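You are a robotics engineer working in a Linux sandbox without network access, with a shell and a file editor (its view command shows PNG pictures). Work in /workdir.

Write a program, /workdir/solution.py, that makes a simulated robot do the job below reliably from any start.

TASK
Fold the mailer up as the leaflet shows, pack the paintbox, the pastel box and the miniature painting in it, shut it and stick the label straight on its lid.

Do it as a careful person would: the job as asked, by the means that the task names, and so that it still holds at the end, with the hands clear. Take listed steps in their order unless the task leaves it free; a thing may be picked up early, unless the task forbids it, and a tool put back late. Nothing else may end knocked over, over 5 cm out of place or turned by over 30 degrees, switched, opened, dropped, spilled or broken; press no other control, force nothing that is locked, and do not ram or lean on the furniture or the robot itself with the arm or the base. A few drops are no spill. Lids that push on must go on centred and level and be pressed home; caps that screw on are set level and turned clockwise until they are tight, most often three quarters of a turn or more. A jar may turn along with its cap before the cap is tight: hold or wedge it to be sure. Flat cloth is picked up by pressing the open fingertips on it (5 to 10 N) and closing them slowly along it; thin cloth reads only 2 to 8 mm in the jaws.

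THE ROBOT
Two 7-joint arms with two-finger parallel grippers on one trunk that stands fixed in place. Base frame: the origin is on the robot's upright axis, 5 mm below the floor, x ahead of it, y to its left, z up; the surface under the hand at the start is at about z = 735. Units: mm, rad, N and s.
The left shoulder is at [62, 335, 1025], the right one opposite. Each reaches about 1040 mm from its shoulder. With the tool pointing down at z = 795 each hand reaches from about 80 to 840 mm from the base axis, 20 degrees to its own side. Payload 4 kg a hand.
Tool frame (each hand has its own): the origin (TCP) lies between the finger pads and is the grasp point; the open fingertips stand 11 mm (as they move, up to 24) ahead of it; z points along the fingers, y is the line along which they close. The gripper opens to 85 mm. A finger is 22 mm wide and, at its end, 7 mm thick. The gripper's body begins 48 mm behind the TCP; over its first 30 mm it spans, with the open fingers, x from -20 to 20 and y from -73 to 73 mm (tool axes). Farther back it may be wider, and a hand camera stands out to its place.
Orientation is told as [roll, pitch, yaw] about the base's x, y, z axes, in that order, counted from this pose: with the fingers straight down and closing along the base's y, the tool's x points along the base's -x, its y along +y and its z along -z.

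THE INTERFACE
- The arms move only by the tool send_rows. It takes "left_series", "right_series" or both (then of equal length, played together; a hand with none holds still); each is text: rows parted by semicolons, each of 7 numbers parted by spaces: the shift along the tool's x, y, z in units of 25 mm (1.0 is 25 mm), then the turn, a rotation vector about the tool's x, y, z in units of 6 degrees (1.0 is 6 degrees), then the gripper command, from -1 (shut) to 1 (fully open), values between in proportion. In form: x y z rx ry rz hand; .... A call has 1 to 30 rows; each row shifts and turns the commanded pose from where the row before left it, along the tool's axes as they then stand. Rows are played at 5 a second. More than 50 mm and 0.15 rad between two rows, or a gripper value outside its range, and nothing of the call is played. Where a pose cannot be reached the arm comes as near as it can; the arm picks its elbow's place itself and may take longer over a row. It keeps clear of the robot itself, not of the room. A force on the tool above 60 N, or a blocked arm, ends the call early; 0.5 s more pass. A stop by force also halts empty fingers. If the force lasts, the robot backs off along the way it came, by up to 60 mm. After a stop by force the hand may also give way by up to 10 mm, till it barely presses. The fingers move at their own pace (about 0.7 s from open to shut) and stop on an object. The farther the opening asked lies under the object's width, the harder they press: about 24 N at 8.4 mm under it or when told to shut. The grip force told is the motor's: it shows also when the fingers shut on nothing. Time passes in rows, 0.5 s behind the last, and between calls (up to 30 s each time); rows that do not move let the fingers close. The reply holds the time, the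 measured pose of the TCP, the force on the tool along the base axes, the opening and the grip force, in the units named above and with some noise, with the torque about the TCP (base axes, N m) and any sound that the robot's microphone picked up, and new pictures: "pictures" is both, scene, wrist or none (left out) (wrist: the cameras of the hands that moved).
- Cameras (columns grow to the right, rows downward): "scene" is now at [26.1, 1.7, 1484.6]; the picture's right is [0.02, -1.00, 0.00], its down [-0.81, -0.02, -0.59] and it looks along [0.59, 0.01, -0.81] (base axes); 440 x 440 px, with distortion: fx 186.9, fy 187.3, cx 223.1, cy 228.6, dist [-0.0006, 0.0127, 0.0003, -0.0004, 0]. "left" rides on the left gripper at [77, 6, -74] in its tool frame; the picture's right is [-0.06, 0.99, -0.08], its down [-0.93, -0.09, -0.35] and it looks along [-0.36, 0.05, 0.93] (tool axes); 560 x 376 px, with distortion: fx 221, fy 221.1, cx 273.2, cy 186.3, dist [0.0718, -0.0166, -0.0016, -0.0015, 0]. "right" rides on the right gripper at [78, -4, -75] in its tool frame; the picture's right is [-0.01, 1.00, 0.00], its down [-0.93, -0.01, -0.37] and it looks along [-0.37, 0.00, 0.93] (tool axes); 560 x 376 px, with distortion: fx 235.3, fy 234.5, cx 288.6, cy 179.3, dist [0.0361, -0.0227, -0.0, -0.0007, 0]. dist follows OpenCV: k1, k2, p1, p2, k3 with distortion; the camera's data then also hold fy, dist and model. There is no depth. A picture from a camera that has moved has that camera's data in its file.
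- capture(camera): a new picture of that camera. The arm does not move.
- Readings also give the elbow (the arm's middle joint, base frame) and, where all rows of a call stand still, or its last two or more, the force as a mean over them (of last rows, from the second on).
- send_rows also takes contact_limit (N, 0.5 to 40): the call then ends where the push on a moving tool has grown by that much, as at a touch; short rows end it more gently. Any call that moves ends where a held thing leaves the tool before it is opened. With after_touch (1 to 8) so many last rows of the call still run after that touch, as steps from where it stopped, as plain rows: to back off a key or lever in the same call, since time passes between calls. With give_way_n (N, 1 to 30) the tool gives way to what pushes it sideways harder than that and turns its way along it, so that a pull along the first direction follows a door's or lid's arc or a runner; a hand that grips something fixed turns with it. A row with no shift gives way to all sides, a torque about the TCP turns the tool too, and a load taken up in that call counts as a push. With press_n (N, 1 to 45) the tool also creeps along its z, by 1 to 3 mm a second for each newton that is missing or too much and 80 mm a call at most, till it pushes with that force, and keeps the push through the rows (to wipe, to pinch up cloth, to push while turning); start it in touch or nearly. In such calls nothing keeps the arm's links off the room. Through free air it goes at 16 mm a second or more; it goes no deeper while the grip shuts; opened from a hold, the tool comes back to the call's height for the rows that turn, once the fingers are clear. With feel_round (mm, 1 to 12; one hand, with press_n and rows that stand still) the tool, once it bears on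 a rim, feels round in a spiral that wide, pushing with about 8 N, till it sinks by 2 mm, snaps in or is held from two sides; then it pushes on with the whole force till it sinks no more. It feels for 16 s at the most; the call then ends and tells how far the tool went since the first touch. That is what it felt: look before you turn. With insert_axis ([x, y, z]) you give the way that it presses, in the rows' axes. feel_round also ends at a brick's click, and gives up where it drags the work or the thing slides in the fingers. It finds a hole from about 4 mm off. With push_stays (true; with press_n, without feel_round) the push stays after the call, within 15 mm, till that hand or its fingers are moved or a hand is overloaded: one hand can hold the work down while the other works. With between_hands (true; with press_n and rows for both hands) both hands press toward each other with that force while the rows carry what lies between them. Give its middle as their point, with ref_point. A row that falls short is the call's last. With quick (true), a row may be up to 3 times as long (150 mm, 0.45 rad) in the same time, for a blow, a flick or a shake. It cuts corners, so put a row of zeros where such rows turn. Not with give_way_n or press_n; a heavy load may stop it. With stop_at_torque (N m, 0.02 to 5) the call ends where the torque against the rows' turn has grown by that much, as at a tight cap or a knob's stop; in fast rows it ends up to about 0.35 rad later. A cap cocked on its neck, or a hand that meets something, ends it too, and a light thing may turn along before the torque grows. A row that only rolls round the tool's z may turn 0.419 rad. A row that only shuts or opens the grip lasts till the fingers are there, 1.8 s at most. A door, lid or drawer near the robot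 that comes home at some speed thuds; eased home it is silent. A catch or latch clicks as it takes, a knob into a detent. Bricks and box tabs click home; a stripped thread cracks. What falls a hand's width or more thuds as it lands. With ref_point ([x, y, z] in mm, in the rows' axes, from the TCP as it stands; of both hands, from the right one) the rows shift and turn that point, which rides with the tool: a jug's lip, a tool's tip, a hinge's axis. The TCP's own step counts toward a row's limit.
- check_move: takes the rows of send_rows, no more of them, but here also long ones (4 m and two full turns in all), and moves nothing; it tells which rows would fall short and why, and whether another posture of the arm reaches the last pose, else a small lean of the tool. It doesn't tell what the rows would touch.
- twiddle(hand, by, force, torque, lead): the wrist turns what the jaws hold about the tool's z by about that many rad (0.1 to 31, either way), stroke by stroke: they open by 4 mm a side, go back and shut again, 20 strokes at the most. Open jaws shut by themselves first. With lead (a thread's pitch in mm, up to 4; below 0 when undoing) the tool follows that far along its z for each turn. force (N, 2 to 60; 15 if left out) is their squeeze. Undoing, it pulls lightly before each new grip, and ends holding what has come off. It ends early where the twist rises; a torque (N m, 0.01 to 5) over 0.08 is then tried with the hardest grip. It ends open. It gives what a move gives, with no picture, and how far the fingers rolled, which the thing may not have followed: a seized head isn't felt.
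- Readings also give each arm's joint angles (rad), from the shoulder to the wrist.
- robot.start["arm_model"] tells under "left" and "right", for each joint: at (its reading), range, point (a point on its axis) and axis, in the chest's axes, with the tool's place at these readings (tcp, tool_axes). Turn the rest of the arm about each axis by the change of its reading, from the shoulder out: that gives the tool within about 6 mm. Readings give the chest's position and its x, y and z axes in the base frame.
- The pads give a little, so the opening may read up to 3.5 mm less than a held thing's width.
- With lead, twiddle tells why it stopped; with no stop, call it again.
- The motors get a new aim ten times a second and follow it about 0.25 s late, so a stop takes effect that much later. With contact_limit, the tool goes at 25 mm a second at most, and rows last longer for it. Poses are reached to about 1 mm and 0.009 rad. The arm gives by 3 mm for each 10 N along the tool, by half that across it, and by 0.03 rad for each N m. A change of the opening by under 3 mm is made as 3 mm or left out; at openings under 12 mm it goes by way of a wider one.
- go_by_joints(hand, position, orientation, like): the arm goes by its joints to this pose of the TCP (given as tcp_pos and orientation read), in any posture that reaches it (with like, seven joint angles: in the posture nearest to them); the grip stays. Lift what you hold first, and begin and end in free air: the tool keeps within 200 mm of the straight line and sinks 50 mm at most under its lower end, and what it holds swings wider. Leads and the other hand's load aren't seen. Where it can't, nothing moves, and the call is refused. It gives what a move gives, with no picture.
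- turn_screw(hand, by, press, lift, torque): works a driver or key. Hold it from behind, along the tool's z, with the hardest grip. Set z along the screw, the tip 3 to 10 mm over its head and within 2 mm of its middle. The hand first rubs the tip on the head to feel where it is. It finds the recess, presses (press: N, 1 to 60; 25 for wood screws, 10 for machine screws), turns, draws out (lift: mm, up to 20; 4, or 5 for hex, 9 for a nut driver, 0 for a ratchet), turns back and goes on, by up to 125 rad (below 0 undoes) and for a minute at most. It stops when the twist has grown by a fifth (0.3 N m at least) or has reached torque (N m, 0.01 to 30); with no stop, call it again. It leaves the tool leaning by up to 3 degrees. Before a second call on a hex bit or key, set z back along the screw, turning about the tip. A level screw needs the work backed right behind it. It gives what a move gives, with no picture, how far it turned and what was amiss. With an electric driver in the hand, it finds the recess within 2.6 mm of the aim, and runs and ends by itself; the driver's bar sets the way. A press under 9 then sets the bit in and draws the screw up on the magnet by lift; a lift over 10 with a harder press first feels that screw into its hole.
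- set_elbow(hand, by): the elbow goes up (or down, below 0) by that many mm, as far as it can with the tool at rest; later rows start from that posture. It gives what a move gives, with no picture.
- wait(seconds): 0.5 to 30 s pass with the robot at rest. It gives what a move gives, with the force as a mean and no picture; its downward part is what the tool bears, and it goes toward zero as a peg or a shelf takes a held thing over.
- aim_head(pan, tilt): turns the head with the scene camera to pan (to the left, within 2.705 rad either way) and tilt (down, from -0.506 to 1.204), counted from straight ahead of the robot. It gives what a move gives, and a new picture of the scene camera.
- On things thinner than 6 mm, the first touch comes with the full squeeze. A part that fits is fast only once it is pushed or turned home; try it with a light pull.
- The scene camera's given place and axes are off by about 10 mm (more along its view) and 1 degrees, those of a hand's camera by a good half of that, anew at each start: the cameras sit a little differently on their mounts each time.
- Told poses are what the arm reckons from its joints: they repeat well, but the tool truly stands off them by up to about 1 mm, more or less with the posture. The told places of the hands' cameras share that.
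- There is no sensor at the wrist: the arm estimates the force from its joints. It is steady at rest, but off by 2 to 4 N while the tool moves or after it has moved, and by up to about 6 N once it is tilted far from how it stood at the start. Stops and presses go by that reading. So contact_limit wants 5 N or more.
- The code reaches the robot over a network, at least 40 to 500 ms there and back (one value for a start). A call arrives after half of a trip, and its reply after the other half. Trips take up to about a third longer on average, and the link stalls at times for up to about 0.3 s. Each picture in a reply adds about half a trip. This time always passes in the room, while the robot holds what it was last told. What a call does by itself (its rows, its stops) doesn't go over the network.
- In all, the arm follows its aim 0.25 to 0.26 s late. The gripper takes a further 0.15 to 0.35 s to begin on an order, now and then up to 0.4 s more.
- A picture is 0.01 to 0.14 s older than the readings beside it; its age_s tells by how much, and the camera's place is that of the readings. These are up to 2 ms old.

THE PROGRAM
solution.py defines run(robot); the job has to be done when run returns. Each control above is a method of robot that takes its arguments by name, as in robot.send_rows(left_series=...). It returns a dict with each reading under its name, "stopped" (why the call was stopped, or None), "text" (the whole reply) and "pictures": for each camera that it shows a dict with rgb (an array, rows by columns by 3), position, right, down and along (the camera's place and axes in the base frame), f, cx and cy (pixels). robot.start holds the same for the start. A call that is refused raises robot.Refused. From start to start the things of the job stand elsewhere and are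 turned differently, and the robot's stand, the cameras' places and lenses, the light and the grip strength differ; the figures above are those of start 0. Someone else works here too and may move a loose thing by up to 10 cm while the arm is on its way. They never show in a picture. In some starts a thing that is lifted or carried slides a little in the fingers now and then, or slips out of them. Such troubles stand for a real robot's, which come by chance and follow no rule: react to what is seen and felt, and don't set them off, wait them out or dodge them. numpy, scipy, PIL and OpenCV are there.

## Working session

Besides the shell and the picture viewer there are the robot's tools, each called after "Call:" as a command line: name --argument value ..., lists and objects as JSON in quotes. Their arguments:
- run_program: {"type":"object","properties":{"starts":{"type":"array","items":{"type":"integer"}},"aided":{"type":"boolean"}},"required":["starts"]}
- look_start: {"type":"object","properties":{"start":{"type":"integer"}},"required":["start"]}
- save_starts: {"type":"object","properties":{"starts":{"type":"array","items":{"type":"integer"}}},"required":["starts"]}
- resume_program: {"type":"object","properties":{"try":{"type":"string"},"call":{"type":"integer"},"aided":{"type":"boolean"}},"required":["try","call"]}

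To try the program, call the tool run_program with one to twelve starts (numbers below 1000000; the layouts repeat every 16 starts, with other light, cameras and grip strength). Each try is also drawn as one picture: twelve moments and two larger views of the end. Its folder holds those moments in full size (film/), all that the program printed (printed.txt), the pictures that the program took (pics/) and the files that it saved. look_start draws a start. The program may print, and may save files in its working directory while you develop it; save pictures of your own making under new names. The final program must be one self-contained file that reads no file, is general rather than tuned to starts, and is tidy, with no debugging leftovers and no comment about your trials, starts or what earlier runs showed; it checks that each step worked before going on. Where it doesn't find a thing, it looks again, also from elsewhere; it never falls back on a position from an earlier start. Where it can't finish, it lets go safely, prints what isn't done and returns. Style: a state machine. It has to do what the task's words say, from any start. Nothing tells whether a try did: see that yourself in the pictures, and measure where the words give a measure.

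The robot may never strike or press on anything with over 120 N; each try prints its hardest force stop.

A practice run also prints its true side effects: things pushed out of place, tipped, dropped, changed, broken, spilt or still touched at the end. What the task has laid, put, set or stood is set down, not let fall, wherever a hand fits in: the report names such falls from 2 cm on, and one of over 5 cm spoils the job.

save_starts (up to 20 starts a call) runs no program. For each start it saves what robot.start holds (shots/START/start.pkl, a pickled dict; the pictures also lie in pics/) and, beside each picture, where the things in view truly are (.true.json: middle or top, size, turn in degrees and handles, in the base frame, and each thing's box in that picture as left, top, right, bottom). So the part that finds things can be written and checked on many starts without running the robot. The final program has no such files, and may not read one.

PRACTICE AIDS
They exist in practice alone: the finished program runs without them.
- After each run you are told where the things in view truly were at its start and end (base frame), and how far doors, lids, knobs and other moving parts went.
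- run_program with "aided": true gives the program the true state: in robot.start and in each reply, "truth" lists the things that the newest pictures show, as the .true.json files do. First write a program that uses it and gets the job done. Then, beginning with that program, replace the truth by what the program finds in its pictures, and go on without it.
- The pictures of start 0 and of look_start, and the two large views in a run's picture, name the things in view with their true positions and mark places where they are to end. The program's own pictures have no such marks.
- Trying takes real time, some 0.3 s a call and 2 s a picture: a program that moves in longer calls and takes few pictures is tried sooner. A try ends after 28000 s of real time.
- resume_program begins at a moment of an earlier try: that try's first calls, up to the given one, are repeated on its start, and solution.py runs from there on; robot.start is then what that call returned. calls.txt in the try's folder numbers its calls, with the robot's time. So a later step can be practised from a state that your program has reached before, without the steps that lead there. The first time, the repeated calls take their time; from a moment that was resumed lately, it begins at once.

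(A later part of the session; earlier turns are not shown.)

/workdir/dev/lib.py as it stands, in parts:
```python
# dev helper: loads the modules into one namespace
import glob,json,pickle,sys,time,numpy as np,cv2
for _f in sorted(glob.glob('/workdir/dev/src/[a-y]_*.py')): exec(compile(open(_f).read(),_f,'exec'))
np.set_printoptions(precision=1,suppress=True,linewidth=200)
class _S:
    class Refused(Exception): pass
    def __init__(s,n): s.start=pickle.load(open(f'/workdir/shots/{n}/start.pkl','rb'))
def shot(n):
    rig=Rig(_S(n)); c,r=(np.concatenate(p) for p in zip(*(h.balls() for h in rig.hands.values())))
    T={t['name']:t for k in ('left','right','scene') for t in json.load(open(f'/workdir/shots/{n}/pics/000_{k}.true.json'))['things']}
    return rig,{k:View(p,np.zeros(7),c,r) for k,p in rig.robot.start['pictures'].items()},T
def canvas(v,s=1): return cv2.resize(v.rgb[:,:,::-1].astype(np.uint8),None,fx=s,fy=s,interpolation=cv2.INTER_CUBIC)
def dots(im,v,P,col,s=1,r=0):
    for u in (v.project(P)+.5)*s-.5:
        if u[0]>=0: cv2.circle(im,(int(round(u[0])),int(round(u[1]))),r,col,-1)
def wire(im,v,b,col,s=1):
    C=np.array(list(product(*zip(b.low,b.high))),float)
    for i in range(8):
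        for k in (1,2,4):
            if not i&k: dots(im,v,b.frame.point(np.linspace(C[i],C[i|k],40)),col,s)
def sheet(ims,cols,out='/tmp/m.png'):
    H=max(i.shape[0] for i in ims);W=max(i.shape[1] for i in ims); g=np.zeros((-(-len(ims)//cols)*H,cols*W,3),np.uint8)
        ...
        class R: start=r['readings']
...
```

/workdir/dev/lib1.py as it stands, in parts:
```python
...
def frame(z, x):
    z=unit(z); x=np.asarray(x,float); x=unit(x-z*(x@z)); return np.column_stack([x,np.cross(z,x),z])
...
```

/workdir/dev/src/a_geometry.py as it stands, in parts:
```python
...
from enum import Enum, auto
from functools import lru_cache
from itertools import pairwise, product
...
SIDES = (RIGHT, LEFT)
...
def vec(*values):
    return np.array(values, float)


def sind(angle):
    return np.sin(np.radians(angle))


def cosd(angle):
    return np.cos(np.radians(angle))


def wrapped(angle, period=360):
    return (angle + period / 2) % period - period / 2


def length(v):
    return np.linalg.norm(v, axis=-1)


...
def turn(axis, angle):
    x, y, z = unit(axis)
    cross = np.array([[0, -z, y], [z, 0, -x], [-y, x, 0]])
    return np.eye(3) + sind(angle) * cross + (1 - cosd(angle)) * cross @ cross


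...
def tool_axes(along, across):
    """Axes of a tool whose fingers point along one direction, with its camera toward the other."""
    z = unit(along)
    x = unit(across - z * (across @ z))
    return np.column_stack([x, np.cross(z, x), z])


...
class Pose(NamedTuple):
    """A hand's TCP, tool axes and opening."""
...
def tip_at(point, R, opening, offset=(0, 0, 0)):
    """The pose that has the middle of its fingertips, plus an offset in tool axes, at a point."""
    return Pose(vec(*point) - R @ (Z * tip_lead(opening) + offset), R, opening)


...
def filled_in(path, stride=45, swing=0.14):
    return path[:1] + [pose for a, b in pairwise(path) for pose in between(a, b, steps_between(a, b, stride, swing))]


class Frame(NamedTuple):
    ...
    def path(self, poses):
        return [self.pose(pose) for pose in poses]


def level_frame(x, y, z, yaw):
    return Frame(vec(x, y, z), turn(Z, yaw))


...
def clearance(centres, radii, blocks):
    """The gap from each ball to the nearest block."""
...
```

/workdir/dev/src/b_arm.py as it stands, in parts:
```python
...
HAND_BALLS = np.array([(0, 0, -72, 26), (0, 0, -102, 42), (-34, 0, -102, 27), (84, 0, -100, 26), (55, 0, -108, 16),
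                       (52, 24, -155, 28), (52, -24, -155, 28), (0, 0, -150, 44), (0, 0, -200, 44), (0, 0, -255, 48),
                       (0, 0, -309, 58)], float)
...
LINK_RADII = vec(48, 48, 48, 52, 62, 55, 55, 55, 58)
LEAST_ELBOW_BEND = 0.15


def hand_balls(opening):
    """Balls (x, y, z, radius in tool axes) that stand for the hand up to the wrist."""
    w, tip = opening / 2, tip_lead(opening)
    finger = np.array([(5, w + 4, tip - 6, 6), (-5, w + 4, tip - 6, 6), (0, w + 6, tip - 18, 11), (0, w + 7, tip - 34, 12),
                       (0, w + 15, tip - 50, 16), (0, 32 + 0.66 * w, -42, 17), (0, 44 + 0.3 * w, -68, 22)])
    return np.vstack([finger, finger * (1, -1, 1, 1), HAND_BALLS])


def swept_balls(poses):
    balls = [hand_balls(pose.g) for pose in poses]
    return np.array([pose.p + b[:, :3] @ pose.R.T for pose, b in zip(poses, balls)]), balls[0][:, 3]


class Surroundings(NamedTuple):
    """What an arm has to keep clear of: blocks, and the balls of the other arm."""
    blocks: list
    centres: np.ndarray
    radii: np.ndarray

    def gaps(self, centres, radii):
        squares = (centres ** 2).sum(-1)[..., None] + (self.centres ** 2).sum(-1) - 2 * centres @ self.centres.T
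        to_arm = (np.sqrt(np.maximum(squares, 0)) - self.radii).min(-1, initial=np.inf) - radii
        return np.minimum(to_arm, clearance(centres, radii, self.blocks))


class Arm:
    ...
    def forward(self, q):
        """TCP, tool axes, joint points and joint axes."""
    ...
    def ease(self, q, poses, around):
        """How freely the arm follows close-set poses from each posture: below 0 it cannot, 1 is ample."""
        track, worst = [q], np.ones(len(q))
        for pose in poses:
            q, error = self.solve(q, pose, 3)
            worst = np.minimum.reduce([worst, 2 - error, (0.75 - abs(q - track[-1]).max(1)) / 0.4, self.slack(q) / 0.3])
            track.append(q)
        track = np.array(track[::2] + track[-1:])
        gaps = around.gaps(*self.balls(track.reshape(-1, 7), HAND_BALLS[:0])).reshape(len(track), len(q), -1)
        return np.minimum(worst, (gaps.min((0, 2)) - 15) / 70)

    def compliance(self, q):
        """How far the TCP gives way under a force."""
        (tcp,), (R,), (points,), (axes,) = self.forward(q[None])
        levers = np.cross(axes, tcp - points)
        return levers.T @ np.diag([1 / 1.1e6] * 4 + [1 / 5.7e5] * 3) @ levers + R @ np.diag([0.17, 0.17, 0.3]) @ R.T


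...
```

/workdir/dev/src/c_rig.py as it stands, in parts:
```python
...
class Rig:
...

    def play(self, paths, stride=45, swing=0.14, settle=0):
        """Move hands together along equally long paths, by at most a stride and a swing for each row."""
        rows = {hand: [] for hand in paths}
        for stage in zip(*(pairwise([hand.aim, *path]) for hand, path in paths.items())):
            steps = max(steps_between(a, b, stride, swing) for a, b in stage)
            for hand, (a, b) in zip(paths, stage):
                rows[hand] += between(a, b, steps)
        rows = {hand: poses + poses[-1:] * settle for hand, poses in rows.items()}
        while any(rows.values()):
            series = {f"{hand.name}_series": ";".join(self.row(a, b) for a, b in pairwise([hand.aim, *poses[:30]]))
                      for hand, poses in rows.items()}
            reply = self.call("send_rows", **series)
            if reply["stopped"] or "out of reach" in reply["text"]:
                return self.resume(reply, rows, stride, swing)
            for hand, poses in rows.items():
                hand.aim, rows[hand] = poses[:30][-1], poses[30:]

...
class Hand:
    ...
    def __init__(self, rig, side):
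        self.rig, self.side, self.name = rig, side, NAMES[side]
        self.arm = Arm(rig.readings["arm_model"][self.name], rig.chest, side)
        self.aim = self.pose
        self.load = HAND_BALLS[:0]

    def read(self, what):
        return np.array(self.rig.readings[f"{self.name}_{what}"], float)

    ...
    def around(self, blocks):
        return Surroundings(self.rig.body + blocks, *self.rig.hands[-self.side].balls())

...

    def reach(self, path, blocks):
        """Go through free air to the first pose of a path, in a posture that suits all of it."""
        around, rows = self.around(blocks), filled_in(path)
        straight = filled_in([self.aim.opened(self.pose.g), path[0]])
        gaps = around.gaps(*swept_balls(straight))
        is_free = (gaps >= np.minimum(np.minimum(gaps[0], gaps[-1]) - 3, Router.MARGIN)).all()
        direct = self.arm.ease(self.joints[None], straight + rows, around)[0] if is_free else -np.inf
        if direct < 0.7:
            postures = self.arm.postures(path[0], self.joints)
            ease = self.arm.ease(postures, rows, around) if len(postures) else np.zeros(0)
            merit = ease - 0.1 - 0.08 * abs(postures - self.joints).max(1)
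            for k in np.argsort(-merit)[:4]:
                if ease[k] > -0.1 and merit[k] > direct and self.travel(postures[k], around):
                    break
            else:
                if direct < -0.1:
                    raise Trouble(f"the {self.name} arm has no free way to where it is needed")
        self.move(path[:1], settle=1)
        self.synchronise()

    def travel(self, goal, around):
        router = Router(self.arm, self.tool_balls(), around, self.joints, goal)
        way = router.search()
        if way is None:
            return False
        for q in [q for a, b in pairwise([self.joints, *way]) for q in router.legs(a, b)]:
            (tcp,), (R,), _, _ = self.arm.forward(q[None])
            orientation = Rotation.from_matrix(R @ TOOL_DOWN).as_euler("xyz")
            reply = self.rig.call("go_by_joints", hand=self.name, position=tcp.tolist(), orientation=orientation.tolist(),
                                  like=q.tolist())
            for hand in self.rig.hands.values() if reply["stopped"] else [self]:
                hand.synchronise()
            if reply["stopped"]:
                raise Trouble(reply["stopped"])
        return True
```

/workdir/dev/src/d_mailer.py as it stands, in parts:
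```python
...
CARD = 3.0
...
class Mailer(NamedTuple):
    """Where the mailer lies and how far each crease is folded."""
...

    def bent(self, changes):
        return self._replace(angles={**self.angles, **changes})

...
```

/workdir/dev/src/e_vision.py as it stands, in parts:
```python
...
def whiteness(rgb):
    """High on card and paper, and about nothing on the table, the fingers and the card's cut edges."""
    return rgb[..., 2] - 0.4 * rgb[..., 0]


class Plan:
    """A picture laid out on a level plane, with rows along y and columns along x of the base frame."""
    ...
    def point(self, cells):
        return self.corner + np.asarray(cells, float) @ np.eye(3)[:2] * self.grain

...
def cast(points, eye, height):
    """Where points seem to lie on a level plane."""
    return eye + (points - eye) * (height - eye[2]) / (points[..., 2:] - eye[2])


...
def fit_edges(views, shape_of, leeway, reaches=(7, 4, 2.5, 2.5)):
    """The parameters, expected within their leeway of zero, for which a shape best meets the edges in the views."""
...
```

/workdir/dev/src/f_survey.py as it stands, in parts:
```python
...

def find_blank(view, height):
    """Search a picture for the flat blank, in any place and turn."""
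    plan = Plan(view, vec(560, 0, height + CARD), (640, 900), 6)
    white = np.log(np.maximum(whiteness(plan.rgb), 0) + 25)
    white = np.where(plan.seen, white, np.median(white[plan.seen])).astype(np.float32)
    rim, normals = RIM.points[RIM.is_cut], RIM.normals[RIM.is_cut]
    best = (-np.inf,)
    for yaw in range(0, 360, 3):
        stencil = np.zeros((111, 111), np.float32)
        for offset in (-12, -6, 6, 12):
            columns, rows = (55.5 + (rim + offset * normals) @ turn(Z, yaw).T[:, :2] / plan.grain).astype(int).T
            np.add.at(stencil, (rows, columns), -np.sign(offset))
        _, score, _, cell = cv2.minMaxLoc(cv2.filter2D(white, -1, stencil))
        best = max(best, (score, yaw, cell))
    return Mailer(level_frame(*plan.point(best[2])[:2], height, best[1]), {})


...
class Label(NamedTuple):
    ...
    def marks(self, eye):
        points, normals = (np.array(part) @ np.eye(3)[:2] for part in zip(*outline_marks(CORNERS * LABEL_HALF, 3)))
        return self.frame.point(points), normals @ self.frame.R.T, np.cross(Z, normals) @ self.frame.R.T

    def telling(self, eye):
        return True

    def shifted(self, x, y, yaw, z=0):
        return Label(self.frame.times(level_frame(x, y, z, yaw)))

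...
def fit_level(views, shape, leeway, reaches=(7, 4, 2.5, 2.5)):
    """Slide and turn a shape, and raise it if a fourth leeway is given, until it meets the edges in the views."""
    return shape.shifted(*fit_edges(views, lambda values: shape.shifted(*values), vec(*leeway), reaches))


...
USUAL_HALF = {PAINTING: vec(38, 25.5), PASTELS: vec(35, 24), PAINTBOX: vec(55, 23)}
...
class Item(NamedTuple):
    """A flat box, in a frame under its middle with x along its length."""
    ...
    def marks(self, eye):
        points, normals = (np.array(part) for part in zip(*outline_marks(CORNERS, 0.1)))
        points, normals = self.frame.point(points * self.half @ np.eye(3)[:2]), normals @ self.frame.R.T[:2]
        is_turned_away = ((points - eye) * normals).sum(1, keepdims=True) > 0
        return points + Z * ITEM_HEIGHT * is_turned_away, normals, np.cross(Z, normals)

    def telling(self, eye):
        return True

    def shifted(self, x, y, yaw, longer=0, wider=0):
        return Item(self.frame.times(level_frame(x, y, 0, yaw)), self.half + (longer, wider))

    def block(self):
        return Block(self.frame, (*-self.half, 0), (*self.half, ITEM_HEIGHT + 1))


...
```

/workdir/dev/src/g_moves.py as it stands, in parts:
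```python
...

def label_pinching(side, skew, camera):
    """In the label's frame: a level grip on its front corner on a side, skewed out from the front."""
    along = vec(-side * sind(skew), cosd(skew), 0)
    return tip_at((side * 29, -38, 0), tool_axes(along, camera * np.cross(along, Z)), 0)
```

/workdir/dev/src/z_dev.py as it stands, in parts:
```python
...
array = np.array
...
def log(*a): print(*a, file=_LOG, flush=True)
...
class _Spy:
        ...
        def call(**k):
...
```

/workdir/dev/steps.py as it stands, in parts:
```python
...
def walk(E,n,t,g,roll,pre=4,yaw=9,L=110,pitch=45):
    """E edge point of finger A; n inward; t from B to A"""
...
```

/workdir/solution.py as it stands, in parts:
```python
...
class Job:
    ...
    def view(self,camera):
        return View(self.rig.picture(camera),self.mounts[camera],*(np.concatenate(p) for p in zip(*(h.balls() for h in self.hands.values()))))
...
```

```bash
cd /workdir && python3 - <<'E'
def sub(p,*pairs):
    p='dev/src/'+p; s=open(p).read()
    for a,b in pairs:
        assert s.count(a)==1,(p,a,s.count(a)); s=s.replace(a,b)
    open(p,'w').write(s)
open('dev/ed.py','w').write('''import glob
def sub(p,*pairs):
    p=glob.glob('/workdir/dev/src/'+p+'*')[0]; s=open(p).read()
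    for a,b in zip(pairs[::2],pairs[1::2]):
        assert s.count(a)==1,(p,a,s.count(a)); s=s.replace(a,b)
    open(p,'w').write(s)
def redef(p,name,new):
    """replace the def/class called name (any indent) by new text"""
    import ast
    p=glob.glob('/workdir/dev/src/'+p+'*')[0]; s=open(p).read(); L=s.split('\\n')
    n=[x for x in ast.walk(ast.parse(s)) if isinstance(x,(ast.FunctionDef,ast.ClassDef)) and x.name==name]; assert len(n)==1,(name,len(n)); n=n[0]
    a=min([n.lineno]+[d.lineno for d in n.decorator_list])-1; b=n.end_lineno
    if not new:
        while b<len(L) and not L[b]: b+=1
    L[a:b]=new.strip('\\n').split('\\n') if new else []; open(p,'w').write('\\n'.join(L))
''')
exec(open('dev/ed.py').read())
sub('a_','from functools import lru_cache','from functools import partial')
redef('b_','swept_balls','''
def swept_balls(poses, load=NO_LOAD):
    balls = [np.vstack([hand_balls(pose.g), load]) for pose in poses]
    return np.array([pose.p + b[:, :3] @ pose.R.T for pose, b in zip(poses, balls)]), balls[0][:, 3]
''')
sub('b_','LEAST_ELBOW_BEND = 0.15\n','LEAST_ELBOW_BEND = 0.15\nNO_LOAD = np.zeros((0, 4))\n','track.reshape(-1, 7), HAND_BALLS[:0]','track.reshape(-1, 7), NO_LOAD',
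'''    blocks: list
    centres: np.ndarray
    radii: np.ndarray
''','''    blocks: list
    centres: np.ndarray = NO_LOAD[:, :3]
    radii: np.ndarray = NO_LOAD[:, 3]
''','''    def compliance(self, q):''','''    def options(self, poses, near, around):
        """Postures for the first of some close-set poses, each with its ease for all of them."""
        postures = self.postures(poses[0], near)
        return postures, self.ease(postures, poses, around) if len(postures) else np.zeros(0)

    def compliance(self, q):''')
sub('c_','self.load = HAND_BALLS[:0]','self.load = NO_LOAD','swept_balls(straight)','swept_balls(straight, self.load)',
'''            postures = self.arm.postures(path[0], self.joints)
            ease = self.arm.ease(postures, rows, around) if len(postures) else np.zeros(0)
''','''            postures, ease = self.arm.options(rows, self.joints, around)
''','''    def reach(self, path, blocks):''','''    def best_ease(self, path, blocks):
        ease = self.arm.options(filled_in(path, 60, 0.25), self.joints, Surroundings(self.rig.body + blocks))[1]
        return ease.max(initial=-9)

    def reach(self, path, blocks):''',
'def play(self, paths, stride=45, swing=0.14, settle=0):','def play(self, paths, stride=45, swing=0.14, settle=0, **limits):','self.call("send_rows", **series)','self.call("send_rows", **series, **limits)',
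'''    def travel(self, goal, around):''','''    def stand_aside(self, blocks):
        """Take the whole arm out of the head camera's view and the other arm's way."""
        pose = Pose(vec(170, -self.side * 670, 1060), tool_axes(-Z, turn(Z, self.side * 40) @ X), self.aim.g)
        if length(self.pose.p - pose.p) > 20:
            postures = self.arm.postures(pose, vec(self.side * 1.2, 0, 0, 1.7, 0, 1.4, self.side * 2))
            if not self.travel(postures[abs(postures[:, [2, 4]]).sum(1).argmin()], self.around(blocks)):
                self.reach([pose], blocks)

    def travel(self, goal, around):''')
redef('g_','label_pinching','''
def label_pinching(side, skew):
    """In the label's frame: a level grip on its front corner on a side, skewed out from the front."""
    along = vec(-side * sind(skew), cosd(skew), 0)
    return tip_at((side * 29, -38, 0), tool_axes(along, np.cross(side * Z, along)), 0)
''')
redef('f_','find_blank','''
def find_mailer(view, guess, yaws):
    """Search a picture for a mailer that is folded like a guess, in any place and turned from it by any of some yaws."""
    height = guess.frame.o[2] + CARD
    plan = Plan(view, vec(560, 0, height), (640, 900), 6)
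    white = np.log(np.maximum(whiteness(plan.rgb), 0) + 25)
    white = np.where(plan.seen, white, np.median(white[plan.seen])).astype(np.float32)
    best = (-np.inf,)
    for yaw in yaws:
        shape = guess.shifted(0, 0, yaw)
        points, normals, _ = (part[shape.telling(view.eye)] for part in shape.marks(view.eye))
        stencil = np.zeros((151, 151), np.float32)
        for offset in (-12, -6, 6, 12):
            cells = 75.5 + (cast(points + offset * normals, view.eye, height) - guess.frame.o)[:, :2] / plan.grain
            columns, rows = np.clip(cells, 0, 150).astype(int).T
            np.add.at(stencil, (rows, columns), -np.sign(offset))
        _, score, _, cell = cv2.minMaxLoc(cv2.filter2D(white, -1, stencil))
        best = max(best, (score, yaw, cell))
    return guess._replace(frame=level_frame(*plan.point(best[2]) - Z * CARD, guess.frame.yaw + best[1]))


def fit_mailer(views, guess, creases):
    """Slide and turn a mailer and bend some of its creases, until it meets the edges in the views."""
    def shape(values):
        return guess.shifted(*values[:3]).bent({name: guess.angle(name) + value for name, value in zip(creases, values[3:])})

    return shape(fit_edges(views, shape, vec(8, 8, 3, *[5] * len(creases)), (14, 8, 4, 2.5)))
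''')
sub('d_','''    def bent(self, changes):''','''    def angle(self, crease):
        return self.angles.get(crease, 0)

    def bent(self, changes):''')
E
python3 - <<'E'
exec(open('/workdir/dev/lib.py').read())
for n in range(16):
    rig,V,T=shot(n); v=V['scene']; t0=time.time()
    m=fit_level([v],find_mailer(v,Mailer(level_frame(560,0,730,0),{}),range(0,360,3)),(15,15,4),(3,2.5))
    its=[Item(level_frame(*T[k]['centre'][:2],730,T[k]['yaw']),np.array(T[k]['size'][:2])/2) for k in USUAL_HALF if k in T]
    g=[clearance(a.frame.point([(x,s*a.half[1],8) for x in (-11,0,11) for s in (1,-1)]),0,[b.block() for b in its if b is not a]).min() for a in its]
    print(n,m.frame.o-T['mailer']['centre'],round(wrapped(m.frame.yaw-T['mailer']['yaw'])),round(time.time()-t0,1),np.round(g),end=' | ')
for s in SIDES:
    h=rig.hands[s]; q=h.arm.postures(Pose(vec(170,-s*670,1060),tool_axes(-Z,turn(Z,s*40)@X),0),vec(s*1.2,0,0,1.7,0,1.4,s*2)); q=q[abs(q[:,[2,4]]).sum(1).argmin()]; print(q.round(2).tolist(),h.arm.forward(q[None])[2][0,3])
E
```

```text
0 [-6.5  4.  -7. ] 0 3.2 [51. 54. 53.] | 1 [ 3.8 -4.1  5. ] -1 2.6 [73. 82. 53.] | 2 [29.8  0.4 -3. ] 0 2.5 [ 91.  78. 123.] | 3 [-6.6 -0.8  7. ] 0 2.4 [24. 58. 61.] | 4 [ 2.4 -6.3  8. ] 1 2.4 [124. 118. 138.] | 5 [22.9 -4.3 -9. ] 1 2.4 [163. 136. 111.] | 6 [1.4 7.7 8. ] -1 2.5 [ 83.  80. 172.] | 7 [-2.1 -8.9  0. ] 0 2.4 [85. 70. 49.] | 8 [1.8 0.5 1. ] 0 2.2 [57. 48. 33.] | 9 [-13.    4.8  -2. ] 0 2.4 [81. 44. 68.] | 10 [-10.9  19.9   5. ] 0 2.3 [62. 75. 66.] | 11 [  3.7  -1.5 -11. ] 0 2.4 [185.  64. 105.] | 12 [10.8 -8.7  5. ] -1 2.3 [ 43.  64. 110.] | 13 [ 10.  -17.6   1. ] -1 2.4 [121.  93. 117.] | 14 [ -5.2 -11.3  -1. ] 1 2.3 [128. 168. 132.] | 15 [13.3 -8.2  2. ] -1 2.4 [126. 106. 115.] | [-1.27, 0.12, -0.01, 1.68, 0.0, 1.34, 1.96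] [  70.4 -380.8 1442.3]
[-1.27, 0.12, -0.01, 1.68, 0.0, 1.34, 1.96] [  70.4  380.8 1442.2]
```

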